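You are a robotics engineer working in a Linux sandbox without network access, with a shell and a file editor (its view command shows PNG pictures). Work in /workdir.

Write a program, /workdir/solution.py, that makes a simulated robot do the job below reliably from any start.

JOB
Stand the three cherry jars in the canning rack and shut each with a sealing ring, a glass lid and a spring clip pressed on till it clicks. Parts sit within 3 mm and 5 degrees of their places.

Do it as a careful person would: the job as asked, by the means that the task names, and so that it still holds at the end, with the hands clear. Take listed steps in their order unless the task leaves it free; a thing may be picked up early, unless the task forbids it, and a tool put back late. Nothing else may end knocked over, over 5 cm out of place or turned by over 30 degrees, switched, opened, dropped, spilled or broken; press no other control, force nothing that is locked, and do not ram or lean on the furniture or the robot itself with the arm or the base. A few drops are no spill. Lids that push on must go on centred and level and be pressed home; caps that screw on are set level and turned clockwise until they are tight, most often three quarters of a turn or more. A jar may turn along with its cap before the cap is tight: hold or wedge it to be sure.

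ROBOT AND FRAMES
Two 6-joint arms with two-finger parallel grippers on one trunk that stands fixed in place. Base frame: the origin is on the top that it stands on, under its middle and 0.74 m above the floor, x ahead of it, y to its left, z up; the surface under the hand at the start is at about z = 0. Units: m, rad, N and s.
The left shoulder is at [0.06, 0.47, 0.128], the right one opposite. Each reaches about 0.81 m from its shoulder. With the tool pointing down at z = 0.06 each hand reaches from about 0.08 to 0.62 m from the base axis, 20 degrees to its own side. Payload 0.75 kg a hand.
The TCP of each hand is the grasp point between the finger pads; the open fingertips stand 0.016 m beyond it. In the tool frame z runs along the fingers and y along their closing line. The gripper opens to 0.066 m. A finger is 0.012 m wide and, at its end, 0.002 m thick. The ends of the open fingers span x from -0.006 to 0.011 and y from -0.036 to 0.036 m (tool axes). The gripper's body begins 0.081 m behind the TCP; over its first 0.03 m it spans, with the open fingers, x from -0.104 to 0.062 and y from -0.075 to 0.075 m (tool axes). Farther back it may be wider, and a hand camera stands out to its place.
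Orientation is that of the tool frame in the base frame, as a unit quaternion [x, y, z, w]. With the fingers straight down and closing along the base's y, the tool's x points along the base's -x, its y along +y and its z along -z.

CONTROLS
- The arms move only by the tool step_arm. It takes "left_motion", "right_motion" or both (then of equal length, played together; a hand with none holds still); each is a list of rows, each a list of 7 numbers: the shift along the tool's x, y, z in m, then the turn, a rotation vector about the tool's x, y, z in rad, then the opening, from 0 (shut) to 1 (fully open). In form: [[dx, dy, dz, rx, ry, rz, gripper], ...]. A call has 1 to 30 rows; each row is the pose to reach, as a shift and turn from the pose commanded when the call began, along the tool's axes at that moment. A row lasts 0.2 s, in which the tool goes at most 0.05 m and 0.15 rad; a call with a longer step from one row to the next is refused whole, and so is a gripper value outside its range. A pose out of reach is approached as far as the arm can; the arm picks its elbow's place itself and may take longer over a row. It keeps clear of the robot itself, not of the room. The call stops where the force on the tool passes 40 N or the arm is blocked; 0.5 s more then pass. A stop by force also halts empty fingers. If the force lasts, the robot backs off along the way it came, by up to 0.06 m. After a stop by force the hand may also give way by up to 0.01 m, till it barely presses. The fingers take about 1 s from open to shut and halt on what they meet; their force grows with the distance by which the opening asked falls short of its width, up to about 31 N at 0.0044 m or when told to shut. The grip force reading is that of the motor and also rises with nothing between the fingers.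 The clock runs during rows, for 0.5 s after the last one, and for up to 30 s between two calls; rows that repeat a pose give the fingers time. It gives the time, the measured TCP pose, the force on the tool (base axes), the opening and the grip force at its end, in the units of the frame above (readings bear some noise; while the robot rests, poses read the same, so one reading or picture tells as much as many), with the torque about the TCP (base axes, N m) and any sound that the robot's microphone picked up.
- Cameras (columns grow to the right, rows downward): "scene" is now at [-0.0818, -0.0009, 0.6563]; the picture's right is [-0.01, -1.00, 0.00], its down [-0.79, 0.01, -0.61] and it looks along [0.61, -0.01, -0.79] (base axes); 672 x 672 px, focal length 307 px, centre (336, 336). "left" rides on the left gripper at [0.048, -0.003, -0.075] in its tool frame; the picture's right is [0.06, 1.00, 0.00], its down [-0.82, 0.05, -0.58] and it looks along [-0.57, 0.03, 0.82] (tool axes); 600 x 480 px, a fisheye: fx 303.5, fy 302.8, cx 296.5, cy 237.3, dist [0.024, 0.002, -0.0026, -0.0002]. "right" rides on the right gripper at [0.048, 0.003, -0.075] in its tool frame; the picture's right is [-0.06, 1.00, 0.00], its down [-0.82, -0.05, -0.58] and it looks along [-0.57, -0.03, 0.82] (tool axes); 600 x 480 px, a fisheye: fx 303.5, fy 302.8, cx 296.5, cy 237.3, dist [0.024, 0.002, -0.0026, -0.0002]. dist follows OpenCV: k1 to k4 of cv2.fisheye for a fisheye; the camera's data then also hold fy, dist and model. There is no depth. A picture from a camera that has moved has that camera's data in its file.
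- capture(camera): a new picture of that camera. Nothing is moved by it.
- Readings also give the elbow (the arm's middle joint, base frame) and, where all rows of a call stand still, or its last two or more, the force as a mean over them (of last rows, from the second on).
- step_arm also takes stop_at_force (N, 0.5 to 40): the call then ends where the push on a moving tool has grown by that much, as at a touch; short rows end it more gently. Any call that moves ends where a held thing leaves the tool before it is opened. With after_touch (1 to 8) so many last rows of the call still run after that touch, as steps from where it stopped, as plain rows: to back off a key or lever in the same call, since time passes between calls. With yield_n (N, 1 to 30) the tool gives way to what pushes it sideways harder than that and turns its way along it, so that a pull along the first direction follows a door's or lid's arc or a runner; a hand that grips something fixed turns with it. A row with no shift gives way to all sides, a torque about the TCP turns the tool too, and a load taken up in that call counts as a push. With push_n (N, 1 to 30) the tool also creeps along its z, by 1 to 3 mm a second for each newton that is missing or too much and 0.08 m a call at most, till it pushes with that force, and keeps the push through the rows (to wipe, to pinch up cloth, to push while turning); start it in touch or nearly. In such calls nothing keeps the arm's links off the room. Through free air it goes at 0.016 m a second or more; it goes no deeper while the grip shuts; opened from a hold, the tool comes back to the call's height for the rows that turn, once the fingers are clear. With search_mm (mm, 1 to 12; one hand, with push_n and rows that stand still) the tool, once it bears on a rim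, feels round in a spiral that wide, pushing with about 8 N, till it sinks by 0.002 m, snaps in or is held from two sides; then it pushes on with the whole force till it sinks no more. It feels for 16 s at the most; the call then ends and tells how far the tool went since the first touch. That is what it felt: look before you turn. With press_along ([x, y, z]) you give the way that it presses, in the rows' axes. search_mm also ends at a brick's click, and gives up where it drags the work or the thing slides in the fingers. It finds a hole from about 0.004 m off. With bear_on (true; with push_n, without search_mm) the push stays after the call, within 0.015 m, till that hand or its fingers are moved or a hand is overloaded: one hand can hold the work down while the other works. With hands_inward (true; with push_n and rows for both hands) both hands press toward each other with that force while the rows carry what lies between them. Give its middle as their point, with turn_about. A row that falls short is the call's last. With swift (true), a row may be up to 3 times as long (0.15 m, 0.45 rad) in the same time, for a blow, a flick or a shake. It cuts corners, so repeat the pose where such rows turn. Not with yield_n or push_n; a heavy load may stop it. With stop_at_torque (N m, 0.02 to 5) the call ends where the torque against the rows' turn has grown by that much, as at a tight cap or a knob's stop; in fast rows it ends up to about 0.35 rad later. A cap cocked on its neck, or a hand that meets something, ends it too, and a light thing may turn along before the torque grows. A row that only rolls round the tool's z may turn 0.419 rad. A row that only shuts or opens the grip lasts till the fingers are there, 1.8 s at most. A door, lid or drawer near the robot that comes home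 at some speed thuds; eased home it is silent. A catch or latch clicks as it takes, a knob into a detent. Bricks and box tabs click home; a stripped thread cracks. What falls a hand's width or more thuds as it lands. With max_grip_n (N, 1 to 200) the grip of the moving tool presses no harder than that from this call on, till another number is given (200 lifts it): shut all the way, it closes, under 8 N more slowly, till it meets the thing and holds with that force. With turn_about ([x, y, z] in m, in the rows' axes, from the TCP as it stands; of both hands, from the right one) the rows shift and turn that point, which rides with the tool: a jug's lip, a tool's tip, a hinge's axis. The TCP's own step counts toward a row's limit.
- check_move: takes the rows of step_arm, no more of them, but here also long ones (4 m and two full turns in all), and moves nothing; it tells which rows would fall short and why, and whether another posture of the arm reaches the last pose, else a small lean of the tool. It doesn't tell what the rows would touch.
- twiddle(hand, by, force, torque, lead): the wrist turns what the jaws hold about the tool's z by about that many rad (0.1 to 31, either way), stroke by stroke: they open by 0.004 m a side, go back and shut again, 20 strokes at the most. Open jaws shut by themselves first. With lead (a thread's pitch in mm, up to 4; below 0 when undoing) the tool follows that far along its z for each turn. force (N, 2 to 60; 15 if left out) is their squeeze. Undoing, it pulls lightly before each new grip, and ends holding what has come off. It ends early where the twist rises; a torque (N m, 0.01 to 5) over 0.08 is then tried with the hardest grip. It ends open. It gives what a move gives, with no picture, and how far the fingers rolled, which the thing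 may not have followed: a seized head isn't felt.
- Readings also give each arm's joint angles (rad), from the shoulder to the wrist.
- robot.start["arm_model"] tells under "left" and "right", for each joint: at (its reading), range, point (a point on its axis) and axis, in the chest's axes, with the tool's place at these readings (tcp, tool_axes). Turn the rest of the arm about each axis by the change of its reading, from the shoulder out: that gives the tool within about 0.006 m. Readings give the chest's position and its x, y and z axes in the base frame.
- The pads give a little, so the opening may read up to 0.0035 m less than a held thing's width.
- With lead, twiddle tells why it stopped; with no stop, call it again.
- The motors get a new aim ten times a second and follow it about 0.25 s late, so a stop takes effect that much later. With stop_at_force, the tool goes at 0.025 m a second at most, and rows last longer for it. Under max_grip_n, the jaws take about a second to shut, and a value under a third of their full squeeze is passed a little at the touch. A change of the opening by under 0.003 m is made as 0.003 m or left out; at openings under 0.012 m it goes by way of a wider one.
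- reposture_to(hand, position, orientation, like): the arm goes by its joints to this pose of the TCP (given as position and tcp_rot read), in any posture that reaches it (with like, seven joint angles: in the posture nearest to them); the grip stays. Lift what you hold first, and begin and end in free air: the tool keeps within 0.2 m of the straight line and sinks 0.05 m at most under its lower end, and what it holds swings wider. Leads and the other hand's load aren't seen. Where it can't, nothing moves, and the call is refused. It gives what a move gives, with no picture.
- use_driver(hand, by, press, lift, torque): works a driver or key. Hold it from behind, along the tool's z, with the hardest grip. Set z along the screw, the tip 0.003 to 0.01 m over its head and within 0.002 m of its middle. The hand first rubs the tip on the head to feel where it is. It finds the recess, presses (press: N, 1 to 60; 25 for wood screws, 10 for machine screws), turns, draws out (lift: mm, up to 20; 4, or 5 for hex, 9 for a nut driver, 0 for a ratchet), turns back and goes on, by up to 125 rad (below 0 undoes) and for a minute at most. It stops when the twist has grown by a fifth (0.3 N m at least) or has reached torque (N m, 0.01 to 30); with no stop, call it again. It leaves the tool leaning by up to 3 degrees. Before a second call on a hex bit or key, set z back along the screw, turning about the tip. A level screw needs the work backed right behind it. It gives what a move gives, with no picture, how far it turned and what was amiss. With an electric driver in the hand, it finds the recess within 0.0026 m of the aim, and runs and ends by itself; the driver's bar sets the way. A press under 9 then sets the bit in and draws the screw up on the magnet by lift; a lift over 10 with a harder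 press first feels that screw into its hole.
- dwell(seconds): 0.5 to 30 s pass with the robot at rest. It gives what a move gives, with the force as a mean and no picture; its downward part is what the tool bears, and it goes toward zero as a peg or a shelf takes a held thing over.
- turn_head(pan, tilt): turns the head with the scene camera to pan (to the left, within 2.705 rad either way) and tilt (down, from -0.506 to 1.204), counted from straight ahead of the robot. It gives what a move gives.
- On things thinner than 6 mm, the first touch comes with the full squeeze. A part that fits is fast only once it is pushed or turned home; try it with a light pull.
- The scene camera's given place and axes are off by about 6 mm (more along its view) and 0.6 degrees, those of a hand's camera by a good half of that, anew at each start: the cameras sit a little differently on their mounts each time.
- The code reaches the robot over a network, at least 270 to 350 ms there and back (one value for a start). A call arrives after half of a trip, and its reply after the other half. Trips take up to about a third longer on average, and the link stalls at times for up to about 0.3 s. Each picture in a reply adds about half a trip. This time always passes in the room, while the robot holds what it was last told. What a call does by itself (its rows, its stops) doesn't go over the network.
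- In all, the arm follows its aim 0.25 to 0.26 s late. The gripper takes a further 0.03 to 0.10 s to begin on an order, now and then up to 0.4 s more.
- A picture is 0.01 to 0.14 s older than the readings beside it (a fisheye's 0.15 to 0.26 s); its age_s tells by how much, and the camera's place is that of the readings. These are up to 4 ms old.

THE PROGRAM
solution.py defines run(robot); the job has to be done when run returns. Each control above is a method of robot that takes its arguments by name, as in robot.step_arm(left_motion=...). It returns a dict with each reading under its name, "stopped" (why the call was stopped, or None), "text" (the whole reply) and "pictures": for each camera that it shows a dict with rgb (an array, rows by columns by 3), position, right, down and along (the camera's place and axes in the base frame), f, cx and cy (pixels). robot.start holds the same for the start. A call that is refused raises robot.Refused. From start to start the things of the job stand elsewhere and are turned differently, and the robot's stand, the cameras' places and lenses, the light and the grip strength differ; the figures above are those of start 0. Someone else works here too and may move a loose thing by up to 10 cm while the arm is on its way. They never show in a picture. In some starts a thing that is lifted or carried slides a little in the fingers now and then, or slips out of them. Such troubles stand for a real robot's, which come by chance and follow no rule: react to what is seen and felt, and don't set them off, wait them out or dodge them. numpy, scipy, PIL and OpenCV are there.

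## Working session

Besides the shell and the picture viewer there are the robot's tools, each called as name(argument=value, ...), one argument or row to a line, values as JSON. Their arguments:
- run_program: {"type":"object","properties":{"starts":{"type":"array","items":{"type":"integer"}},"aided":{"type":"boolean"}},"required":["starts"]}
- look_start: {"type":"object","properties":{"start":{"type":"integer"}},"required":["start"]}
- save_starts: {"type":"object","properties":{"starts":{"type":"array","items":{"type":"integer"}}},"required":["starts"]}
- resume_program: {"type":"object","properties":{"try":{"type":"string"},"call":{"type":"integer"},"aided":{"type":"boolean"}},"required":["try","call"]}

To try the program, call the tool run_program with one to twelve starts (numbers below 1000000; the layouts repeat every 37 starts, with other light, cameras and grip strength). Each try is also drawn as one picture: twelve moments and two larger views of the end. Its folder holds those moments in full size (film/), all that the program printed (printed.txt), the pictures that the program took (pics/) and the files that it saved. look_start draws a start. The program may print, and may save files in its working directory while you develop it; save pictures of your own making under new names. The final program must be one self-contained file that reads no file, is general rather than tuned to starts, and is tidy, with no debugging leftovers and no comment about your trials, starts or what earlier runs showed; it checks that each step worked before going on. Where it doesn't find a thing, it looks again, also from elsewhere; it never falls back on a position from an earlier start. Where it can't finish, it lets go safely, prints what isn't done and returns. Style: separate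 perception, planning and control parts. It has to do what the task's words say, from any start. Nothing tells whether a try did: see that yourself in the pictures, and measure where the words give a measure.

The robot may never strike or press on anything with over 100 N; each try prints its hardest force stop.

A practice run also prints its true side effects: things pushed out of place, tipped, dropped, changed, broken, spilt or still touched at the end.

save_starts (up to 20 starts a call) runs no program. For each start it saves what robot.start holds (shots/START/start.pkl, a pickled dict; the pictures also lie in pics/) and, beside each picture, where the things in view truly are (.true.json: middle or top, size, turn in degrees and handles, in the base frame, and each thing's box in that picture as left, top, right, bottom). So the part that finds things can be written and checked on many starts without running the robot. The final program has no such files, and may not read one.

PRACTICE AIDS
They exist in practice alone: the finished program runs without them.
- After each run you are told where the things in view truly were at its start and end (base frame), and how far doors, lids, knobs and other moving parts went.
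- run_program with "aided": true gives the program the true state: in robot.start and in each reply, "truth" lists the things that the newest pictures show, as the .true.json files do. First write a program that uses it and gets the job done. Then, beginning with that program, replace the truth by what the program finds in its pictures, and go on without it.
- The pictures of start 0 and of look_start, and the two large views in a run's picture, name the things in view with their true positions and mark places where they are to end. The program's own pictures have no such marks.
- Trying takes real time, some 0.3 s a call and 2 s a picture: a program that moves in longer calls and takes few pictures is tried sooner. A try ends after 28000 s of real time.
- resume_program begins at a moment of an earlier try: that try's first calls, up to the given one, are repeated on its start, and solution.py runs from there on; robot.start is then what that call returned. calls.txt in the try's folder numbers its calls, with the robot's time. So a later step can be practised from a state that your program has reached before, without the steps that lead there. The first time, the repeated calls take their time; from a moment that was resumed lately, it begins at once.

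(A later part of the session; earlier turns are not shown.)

```bash
cd /workdir && ls dev dev/src && wc -l dev/src/* && cat dev/src/10_geometry* dev/src/20_parts* dev/src/30_calibration*
```

```text
dev:
a.py
an1.py
an10.py
an11.py
an2.py
an3.py
an4.py
an5.py
an6.py
an7.py
an8.py
an9.py
base0.py
build.py
core0.py
crop.py
crops.py
ds.py
e.py
ed.py
exp_common.py
fake.py
fr.py
fr2.py
h2.py
harness.py
jt.py
jt2.py
jz.py
kin0.py
layouts.py
lib.py
lib2.py
list.py
lt.py
lz.py
mk.sh
mk2.sh
mont.py
p0.py
p1.py
p2.py
p3.py
p4.py
q1.py
rests.py
s1.py
sc.py
sc2.py
slips.py
sol.py
src
src_old1
src_old2
t.py
tr.py
tr.sh
tr2.py
v
x1.py
x10.py
x11.py
x12.py
x13.py
x14.py
x15.py
x2.py
x3.py
x4.py
x5.py
x6.py
x7.py
x8.py
x9.py

dev/src:
10_geometry.py
20_parts.py
30_calibration.py
40_finding.py
50_planning.py
55_handling.py
60_control.py
70_workcell.py
80_scout.py
90_job.py
  309 dev/src/10_geometry.py
   51 dev/src/20_parts.py
  149 dev/src/30_calibration.py
  313 dev/src/40_finding.py
  284 dev/src/50_planning.py
  248 dev/src/55_handling.py
  225 dev/src/60_control.py
   84 dev/src/70_workcell.py
  190 dev/src/80_scout.py
  241 dev/src/90_job.py
 2094 total
"""Stand three cherry jars in the canning rack and shut each with ring, lid and clip.

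Parts of the program: geometry, perception, planning, control and the job itself.
Units are metres, radians and newtons; poses are 4 x 4 matrices in the base frame.
"""
import copy
import itertools
from dataclasses import dataclass

import cv2
import numpy as np
from scipy import ndimage
from scipy.optimize import least_squares
from scipy.spatial import cKDTree
from scipy.spatial.transform import Rotation

# =====================================================================================
# Geometry
# =====================================================================================

X, Y, Z = np.eye(3)
SIDES = ("left", "right")
rad = np.radians
inv = np.linalg.inv
norm = np.linalg.norm


class Trouble(Exception):
    """A step that did not work out."""


def turn(axis, angle):
    """Rotation matrices about the x (0), y (1) or z (2) axis."""
    angle = np.asarray(angle, float)
    i, j = (axis + 1) % 3, (axis + 2) % 3
    matrix = np.zeros(angle.shape + (3, 3))
    matrix[..., axis, axis] = 1.0
    matrix[..., i, i] = matrix[..., j, j] = np.cos(angle)
    matrix[..., j, i] = np.sin(angle)
    matrix[..., i, j] = -matrix[..., j, i]
    return matrix


def from_rotvec(vector):
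    return cv2.Rodrigues(np.array(vector, float))[0]


def to_rotvec(matrix):
    return Rotation.from_matrix(matrix[..., :3, :3]).as_rotvec()


def pose(position=(0.0, 0.0, 0.0), rotation=np.eye(3)):
    position = np.asarray(position, float)
    result = np.zeros(position.shape[:-1] + (4, 4))
    result[..., :3, :3], result[..., :3, 3], result[..., 3, 3] = rotation, position, 1.0
    return result


def small_pose(six):
    """The pose for a shift (first three numbers) and a rotation vector (last three)."""
    return pose(six[:3], from_rotvec(six[3:]))


def flat_pose(x, y, z, yaw):
    return pose((x, y, z), turn(2, yaw))


def shifted(frame, shift):
    return pose(frame[:3, 3] + shift, frame[:3, :3])


def blend(first, second, share):
    rotation = from_rotvec(share * to_rotvec(first[:3, :3].T @ second[:3, :3]))
    return pose(first[:3, 3] + share * (second[:3, 3] - first[:3, 3]), first[:3, :3] @ rotation)


def apply(frame, points):
    return np.asarray(points, float) @ frame[:3, :3].T + frame[:3, 3]


def unit(vector):
    return vector / (norm(vector, axis=-1, keepdims=True) + 1e-12)


def wrap(angle, period=2 * np.pi):
    return (angle + period / 2) % period - period / 2


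def bearing(vector):
    return np.arctan2(vector[1], vector[0])


def heading(angle):
    return np.stack([np.cos(angle), np.sin(angle), np.zeros_like(angle)], -1)


def spokes(count):
    """Level unit vectors all the way round."""
    return heading(np.arange(count) * 2 * np.pi / count)


def angle_between(first, second):
    return np.arccos(np.clip(unit(first) @ unit(second), -1.0, 1.0))


def tool_axes(azimuth, lean=0.0):
    """Fingers down with the camera looking towards azimuth, the tips then leant that way."""
    return turn(2, azimuth) @ turn(1, np.pi - lean)


class Kinematics:
    """The nominal arm: waist, shoulder, elbow and a three-joint wrist."""

    UPPER_ARM = np.array([0.0595, 0.0, 0.3])
    FOREARM = 0.3
    HAND = 0.1997
    JOINTS = [0, 1, 3, 4, 5, 6]
    MASSES = ((1, 0.8), (2, 0.3), (3, 0.45), (5, 0.75))

    def __init__(self, start, side):
        model = start["arm_model"][side]
        self.shoulder = np.round(np.add(start["chest position"], model["point"][1]), 3)
        mirrored = np.sign(model["axis"][0][2])
        self.sign = np.array([mirrored, 1, 1, mirrored, 1, mirrored])
        self.low, self.high = np.array(model["range"])[self.JOINTS].T

    def chain(self, q):
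        """Elbow, wrist centre and tool pose for one or many sets of joint angles."""
        q = np.asarray(q, float)
        waist = turn(2, q[..., 0])
        elbow = self.shoulder + waist @ turn(1, q[..., 1]) @ self.UPPER_ARM
        forearm = waist @ turn(1, q[..., 1] + q[..., 2])
        wrist = elbow + self.FOREARM * forearm[..., 2]
        hand = forearm @ turn(2, q[..., 3]) @ turn(1, q[..., 4]) @ turn(2, q[..., 5])
        return elbow, wrist, pose(wrist + self.HAND * hand[..., 2], hand)

    def forward(self, q):
        return self.chain(q)[2]

    def inverse(self, tool):
        """Joint angles, elbow up and wrist bent down, for one or many poses; NaN if out of reach."""
        x, y, z = np.moveaxis(tool[..., :3, 3] - self.HAND * tool[..., :3, 2] - self.shoulder, -1, 0)
        upper, kink = norm(self.UPPER_ARM), np.arctan2(self.UPPER_ARM[0], self.UPPER_ARM[2])
        cosine = (x * x + y * y + z * z - upper ** 2 - self.FOREARM ** 2) / (2 * upper * self.FOREARM)
        bend = np.arccos(np.where(np.abs(cosine) <= 1, cosine, np.nan))
        waist, elbow = np.arctan2(y, x), bend + kink
        shoulder = np.arctan2(np.hypot(x, y), z) - kink - np.arctan2(
            self.FOREARM * np.sin(bend), upper + self.FOREARM * cosine)
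        rest = turn(1, -shoulder - elbow) @ turn(2, -waist) @ tool[..., :3, :3]
        return np.stack([waist, shoulder, elbow, np.arctan2(rest[..., 1, 2], rest[..., 0, 2]),
                         np.arccos(np.clip(rest[..., 2, 2], -1, 1)),
                         np.arctan2(rest[..., 2, 1], -rest[..., 2, 0])], -1)

    def axes(self, q):
        """A point on each joint's axis, and the axes."""
        elbow, wrist, tool = self.chain(q)
        waist = turn(2, q[0])
        forearm = waist @ turn(1, q[1] + q[2]) @ turn(2, q[3])
        return (np.array([self.shoulder, self.shoulder, elbow, elbow, wrist, wrist]),
                np.array([Z, waist[:, 1], waist[:, 1], forearm[:, 2], forearm[:, 1], tool[:3, 2]]))

    def levers(self, q, point):
        """How each joint moves a point of the hand (6 x 3)."""
        origins, axes = self.axes(q)
        return np.cross(axes, point - origins)

    def gravity(self, q, payload=0.0):
        """The torque that the arm's weight and a payload put on each joint."""
        elbow, wrist, tool = self.chain(q)
        origins, axes = self.axes(q)
        centres = ((self.shoulder + elbow) / 2, elbow + 0.35 * (wrist - elbow),
                   elbow + 0.75 * (wrist - elbow), tool[:3, 3] - 0.12 * tool[:3, 2], tool[:3, 3])
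        torque = np.zeros(6)
        for (last, mass), centre in zip(self.MASSES + ((5, payload),), centres):
            torque[:last + 1] -= 9.81 * mass * np.cross(axes, centre - origins)[:last + 1, 2]
        return torque


class ArmModel:
    """The true arm: the nominal one with errors in joint zeros, footing and camera mount."""

    SPREAD = np.array([0.02, 0.012, 0.012, 0.04, 0.03, 0.03]
                      + [0.004] * 3 + [0.01] * 3 + [0.0025] * 3 + [0.005] * 3)

    def __init__(self, start, side):
        self.nominal = Kinematics(start, side)
        read = pose(start[side + "_position"],
                    Rotation.from_quat(start[side + "_tcp_rot"]).as_matrix())
        self.given_mount = inv(read) @ given_camera(start["pictures"][side])
        self.set_errors(np.zeros(len(self.SPREAD)))

    def set_errors(self, errors):
        self.errors = np.array(errors)
        foot = pose(self.nominal.shoulder)
        self.footing = foot @ small_pose(errors[6:12]) @ inv(foot)
        self.mount = self.given_mount @ small_pose(errors[12:])

    def tool(self, q):
        return self.footing @ self.nominal.forward(q + self.errors[:6])

    def camera(self, q):
        return self.tool(q) @ self.mount

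    def joints(self, tool):
        return self.nominal.inverse(inv(self.footing) @ tool) - self.errors[:6]


def given_camera(picture):
    axes = np.array([picture["right"], picture["down"], picture["along"]]).T
    return pose(picture["position"], Rotation.from_matrix(axes).as_matrix())


class View:
    """A picture with its lens, the pose of its camera and, where known, those of tool and rack."""

    def __init__(self, picture, camera):
        self.rgb = np.asarray(picture["rgb"], np.float32)
        self.camera = camera
        self.centre = np.array([picture["cx"], picture["cy"]], float)
        self.focal = np.array([picture["f"], picture.get("fy", picture["f"])], float)
        self.fisheye = picture.get("dist")
        self.clear = np.ones(self.rgb.shape[:2], np.float32)
        self.fields = {}
        self.tool = self.rack = None

    @property
    def eye(self):
        return self.camera[:3, 3]

    def hide(self, points):
        """Leave out the part of the picture that a body with these corners covers."""
        hull = cv2.convexHull(np.rint(self.project(points)).astype(np.int32))
        cv2.fillConvexPoly(self.clear, hull, 0.0)
        cv2.polylines(self.clear, [hull], True, 0.0, 5)

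    def _stretch(self, angle):
        k, square = self.fisheye, angle * angle
        return 1 + square * (k[0] + square * (k[1] + square * (k[2] + square * k[3])))

    def project(self, points, camera=None):
        camera = self.camera if camera is None else camera
        local = (np.asarray(points, float) - camera[:3, 3]) @ camera[:3, :3]
        if self.fisheye is None:
            scale = 1 / np.maximum(local[..., 2], 1e-6)
        else:
            off_axis = np.hypot(local[..., 0], local[..., 1]) + 1e-12
            angle = np.arctan2(off_axis, local[..., 2])
            scale = angle * self._stretch(np.minimum(angle, 1.5)) / off_axis
        return self.centre + self.focal * local[..., :2] * scale[..., None]

    def rays(self, pixels):
        plane = (np.asarray(pixels, float) - self.centre) / self.focal
        radius = norm(plane, axis=-1, keepdims=True) + 1e-12
        if self.fisheye is None:
            angle = np.arctan(radius)
        else:
            angle = radius
            for _ in range(6):
                angle = radius / self._stretch(angle)
        local = np.concatenate([plane * np.sin(angle) / radius, np.cos(angle)], -1)
        return local @ self.camera[:3, :3].T

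    def on_level(self, pixels, height):
        rays = self.rays(pixels)
        return self.eye + rays * ((height - self.eye[2]) / np.minimum(rays[..., 2:], -1e-3))


def sample(image, pixels, outside=0.0):
    """Values of an image at sub-pixel places (an array of at least 1 x 1 x 2)."""
    pixels = np.asarray(pixels, np.float32)
    flat = pixels.reshape(-1, pixels.shape[-2], 2)
    values = cv2.remap(image, flat, None, cv2.INTER_LINEAR, borderValue=(outside,) * 4)
    return values.reshape(pixels.shape[:-1] + image.shape[2:])


class Plan:
    """A level raster over the table; columns run along x and rows along y."""

    def __init__(self, low, high, step):
        self.low, self.step = np.array(low[:2], float), step
        x, y = (np.arange(a, b, step) for a, b in zip(low[:2], high[:2]))
        self.xy = np.stack(np.meshgrid(x, y), -1)

    @classmethod
    def around(cls, centre, half, step):
        return cls(np.subtract(centre[:2], half), np.add(centre[:2], half), step)

    def points(self, height):
        return np.dstack([self.xy, np.full(self.xy.shape[:2], height)])

    def draw(self, view, image, height):
        """An image of a view as it looks from straight above on the level at this height."""
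        return sample(image, view.project(self.points(height)))

    def blur(self, image, size):
        return cv2.GaussianBlur(image, (0, 0), size / self.step)

    def peaks(self, score, apart, least):
        """Places (x, y, score) of the local maxima, best first, to a fraction of a cell."""
        size = 2 * int(apart / self.step) + 1
        top = (score >= cv2.dilate(score, np.ones((size, size), np.uint8))) & (score > least)
        top[[0, -1]] = top[:, [0, -1]] = False
        row, column = np.nonzero(top)
        here, shifts = score[row, column], []
        for down, across in ((0, 1), (1, 0)):
            before, after = score[row - down, column - across], score[row + down, column + across]
            shifts.append(0.5 * (before - after) / np.minimum(before - 2 * here + after, -1e-9))
        found = np.c_[self.xy[row, column] + self.step * np.transpose(shifts), here]
        return found[np.argsort(-here)]


# Sizes of the things.  Jar, ring and lid have their origin in the middle of the underside,
# the ring with its tab along x.  The clip spans x, with its origin under its shoulders.

RACK_RADIUS = 0.115
PLATE_TOP = 0.01
CUP_TOP, CUP_RADIUS = 0.03, 0.032
CUPS = 0.062 * heading(rad([90, 210, 330])) + PLATE_TOP * Z
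HANDLES = rad([30, 150, 270])
HANDLE_OUT, HANDLE_HALF, HANDLE_TOP = 0.105, 0.028, 0.045
HOLES = np.concatenate([0.113 * share * spokes(6 * (k + 1)) + PLATE_TOP * Z
                        for k, share in enumerate((0.16, 0.36, 0.56, 0.74, 0.9))])
BOARD_TOP, PEG_SEAT = 0.008, 0.02
RING_BOARD, CLIP_BOARD = (0.135, 0.105), (0.135, 0.04)
PEGS = np.array([(x, -0.05, 0.0) for x in (-0.09, 0.0, 0.09)])
BLOCK_HALF, BLOCK_TOP, BLOCK_PITCH = (0.025, 0.013), 0.038, 0.09
POT_RADIUS, POT_HEIGHT, POT_HANDLES = 0.122, 0.17, 0.157
LEAFLET_HALF, LEAFLET_DEPTH, LEAFLET_HEIGHT = 0.21, 0.193, 0.265

JAR_RADIUS, JAR_SHOULDER, JAR_FLANGE, JAR_HEIGHT = 0.028, 0.0634, 0.082, 0.085
JAR_MASS = 0.2
RING_INNER, RING_OUTER, RING_HEIGHT = 0.0232, 0.0285, 0.003
TAB_END, TAB_HALF = 0.0375, 0.005
LID_RADIUS, LID_PLUG, LID_HEIGHT = 0.028, 0.009, 0.019
CLIP_HALF = 0.007
CLIP_SIDE = np.array([[0.008, 0.0134], [0.012, 0.0006], [0.0294, 0.0006], [0.0294, -0.0196],
                      [0.0286, -0.0211], [0.0333, -0.0264]])
CLIP_LINE = np.insert(np.r_[CLIP_SIDE[::-1] * (-1, 1), CLIP_SIDE], 1, 0.0, axis=1)

# How high above the jar's foot each part sits in the end.
SEATS = {"jar": 0.0, "ring": JAR_FLANGE, "lid": JAR_HEIGHT - LID_PLUG,
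         "clip": JAR_HEIGHT - LID_PLUG + LID_HEIGHT}


@dataclass(eq=False)
class Thing:
    kind: str
    frame: np.ndarray
    score: float = 0.0
    failed: tuple = ()  # the tool's axes in tries at picking it up that came to nothing

    @property
    def position(self):
        return self.frame[:3, 3]

    @property
    def up(self):
        """That axis of the thing which points most nearly upwards."""
        axis = self.frame[:3, np.abs(self.frame[2, :3]).argmax()]
        return axis * np.sign(axis[2])


# =====================================================================================
# Perception
# =====================================================================================

def brightness(view):
    return np.log(view.rgb.mean(2) + 8)


def find_holes(view, centre):
    """Pixels of the round dark holes on the rack's plate around centre."""
    plan = Plan.around(centre, 0.16, 0.0007)
    grey = plan.draw(view, brightness(view), PLATE_TOP)
    smooth = plan.blur(grey, 0.0012)
    around = np.min([np.roll(smooth, tuple(np.rint(step[:2] * 0.0053 / plan.step).astype(int)), (0, 1))
                     for step in spokes(12)], 0)
    spots = plan.peaks(plan.blur(grey, 0.003) - plan.blur(grey, 0.001), 0.002, 0.02)
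    cells = np.rint((spots[:, :2] - plan.low) / plan.step).astype(int)
    spots = spots[(around - smooth)[cells[:, 1], cells[:, 0]] > 0.12]
    return view.project(np.c_[spots[:, :2], np.full(len(spots), PLATE_TOP)])


def align_holes(seen, rack, reach, swing, zoom):
    """Move points seen on the plate so that most of them lie on the rack's holes."""
    plan = Plan.around((0, 0), 0.26, 0.001)
    gaps = cKDTree(HOLES[:, :2]).query(plan.xy, distance_upper_bound=0.008)[0]
    reward = np.exp(-(gaps / 0.0025) ** 2)
    local = apply(inv(rack), seen)
    shifts = Plan.around((0, 0), reach, 0.002).xy.reshape(-1, 1, 2)
    best, moved = -1.0, None
    for angle, scale in itertools.product(np.arange(-swing, swing + 0.01, 0.025),
                                          np.arange(1 - zoom, 1.01 + zoom, 0.03)):
        trials = scale * (local @ turn(2, angle))[:, :2] + shifts
        cells = np.clip(np.rint((trials - plan.low) / plan.step).astype(int), 0, len(reward) - 1)
        scores = reward[cells[..., 1], cells[..., 0]].sum(1)
        if scores.max() > best:
            best, moved = scores.max(), trials[scores.argmax()]
    return moved


def match_holes(view, rack, reach, swing=0.0, zoom=0.0):
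    """Which holes a view shows, their pixels and the camera pose that they imply; or None."""
    pixels = find_holes(view, rack[:3, 3])
    if len(pixels) < 12:
        return None
    holes, tree = apply(rack, HOLES), cKDTree(HOLES[:, :2])
    local = align_holes(view.on_level(pixels, PLATE_TOP), rack, reach, swing, zoom)
    trial = copy.copy(view)
    for gate in (0.004, 0.003, 0.002, 0.001):
        gaps, index = tree.query(local)
        good = gaps < gate
        if good.sum() < 12:
            return None
        fit = least_squares(
            lambda step: (view.project(holes[index[good]], trial.camera @ small_pose(step))
                          - pixels[good]).ravel(), np.zeros(6), loss="soft_l1", f_scale=0.4)
        trial.camera = trial.camera @ small_pose(fit.x)
        local = apply(inv(rack), trial.on_level(pixels, PLATE_TOP))[:, :2]
    if good.sum() < 0.55 * len(pixels) or fit.fun.std() > 0.5:
        return None
    return index[good], pixels[good], trial.camera


def locate_rack(view, rack):
    """The rack's pose, near the given one, as its holes show it in a view; or None."""
    level = flat_pose(*rack[:2, 3], 0.0, bearing(rack[:, 0]))
    match = match_holes(view, level, 0.008, 0.025) or match_holes(view, level, 0.04, 0.125)
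    if match is None:
        return None
    index, pixels, _ = match
    spread = np.array([0.05, 0.05, 0.001, 0.002, 0.002, 0.2])
    weight = np.sqrt(Calibration.HOLES_PER_VIEW / len(index)) / Calibration.PIXEL_NOISE
    fit = least_squares(lambda step: np.r_[step, weight * (view.project(
        apply(level @ small_pose(step * spread), HOLES[index])) - pixels).ravel()], np.zeros(6))
    return level @ small_pose(fit.x * spread)


def align_views(views, rack):
    """Correct the cameras of views that show the rack, so that all show it at this pose."""
    for view in views:
        if view.rack is not None:
            view.camera, view.rack = rack @ inv(view.rack) @ view.camera, rack


def slopes(function, at, steps):
    """A function's value and its derivatives by finite differences."""
    value = function(at)
    return value, np.transpose([(function(at + step) - value) / step.sum() for step in np.diag(steps)])


class Calibration:
    """Fits both arms' errors and the rack's place to the holes that the hand cameras saw."""

    PIXEL_NOISE = 0.25
    HOLES_PER_VIEW = 12

    def __init__(self, models, rack):
        self.models = models
        self.place = np.array([rack[0, 3], rack[1, 3], bearing(rack[:, 0])])
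        self.first_place = self.place.copy()
        self.sightings = []
        size = len(ArmModel.SPREAD)
        self.columns = {side: np.r_[k * size:(k + 1) * size, 2 * size:2 * size + 3]
                        for k, side in enumerate(SIDES)}
        self.spread = np.r_[ArmModel.SPREAD, ArmModel.SPREAD, 0.01, 0.01, 0.1]
        self.information = np.diag(self.spread ** -2)

    @property
    def rack(self):
        return flat_pose(*self.place[:2], 0.0, self.place[2])

    def _linearise(self, side, q, view, index):
        """Where holes should show, how that depends on the unknowns, and the view's weight."""
        model, errors = self.models[side], self.models[side].errors

        def pixels(unknowns):
            model.set_errors(unknowns[:-3])
            rack = flat_pose(*unknowns[-3:-1], 0.0, unknowns[-1])
            return view.project(apply(rack, HOLES[index]), model.camera(q)).ravel()

        value, slope = slopes(pixels, np.r_[errors, self.place], np.full(len(errors) + 3, 1e-5))
        model.set_errors(errors)
        full = np.zeros((len(value), len(self.spread)))
        full[:, self.columns[side]] = slope
        return value, full, self.HOLES_PER_VIEW / len(index) / self.PIXEL_NOISE ** 2

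    def add(self, side, q, view, index, pixels):
        """Take in one view and refit; returns the worst view's misfit in pixels."""
        self.sightings.append((side, q, view, index, pixels))
        for _ in range(3):
            offsets = np.concatenate([self.models[s].errors for s in SIDES]
                                     + [self.place - self.first_place])
            self.information, pull, misfits = np.diag(self.spread ** -2), offsets / self.spread ** 2, []
            for *sighting, seen in self.sightings:
                value, slope, weight = self._linearise(*sighting)
                self.information = self.information + weight * slope.T @ slope
                pull = pull + weight * slope.T @ (value - seen.ravel())
                misfits.append(np.sqrt(np.mean((value - seen.ravel()) ** 2)))
            offsets = offsets - np.linalg.solve(self.information, pull)
            for s in SIDES:
                self.models[s].set_errors(offsets[self.columns[s][:-3]])
            self.place = self.first_place + offsets[-3:]
        return max(misfits)

    def gain(self, side, q, view):
        """How much a view from these joint angles would tell."""
        _, slope, weight = self._linearise(side, q, view, np.arange(0, len(HOLES), 5))
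        return np.linalg.slogdet(self.information + weight * slope.T @ slope)[1]
```

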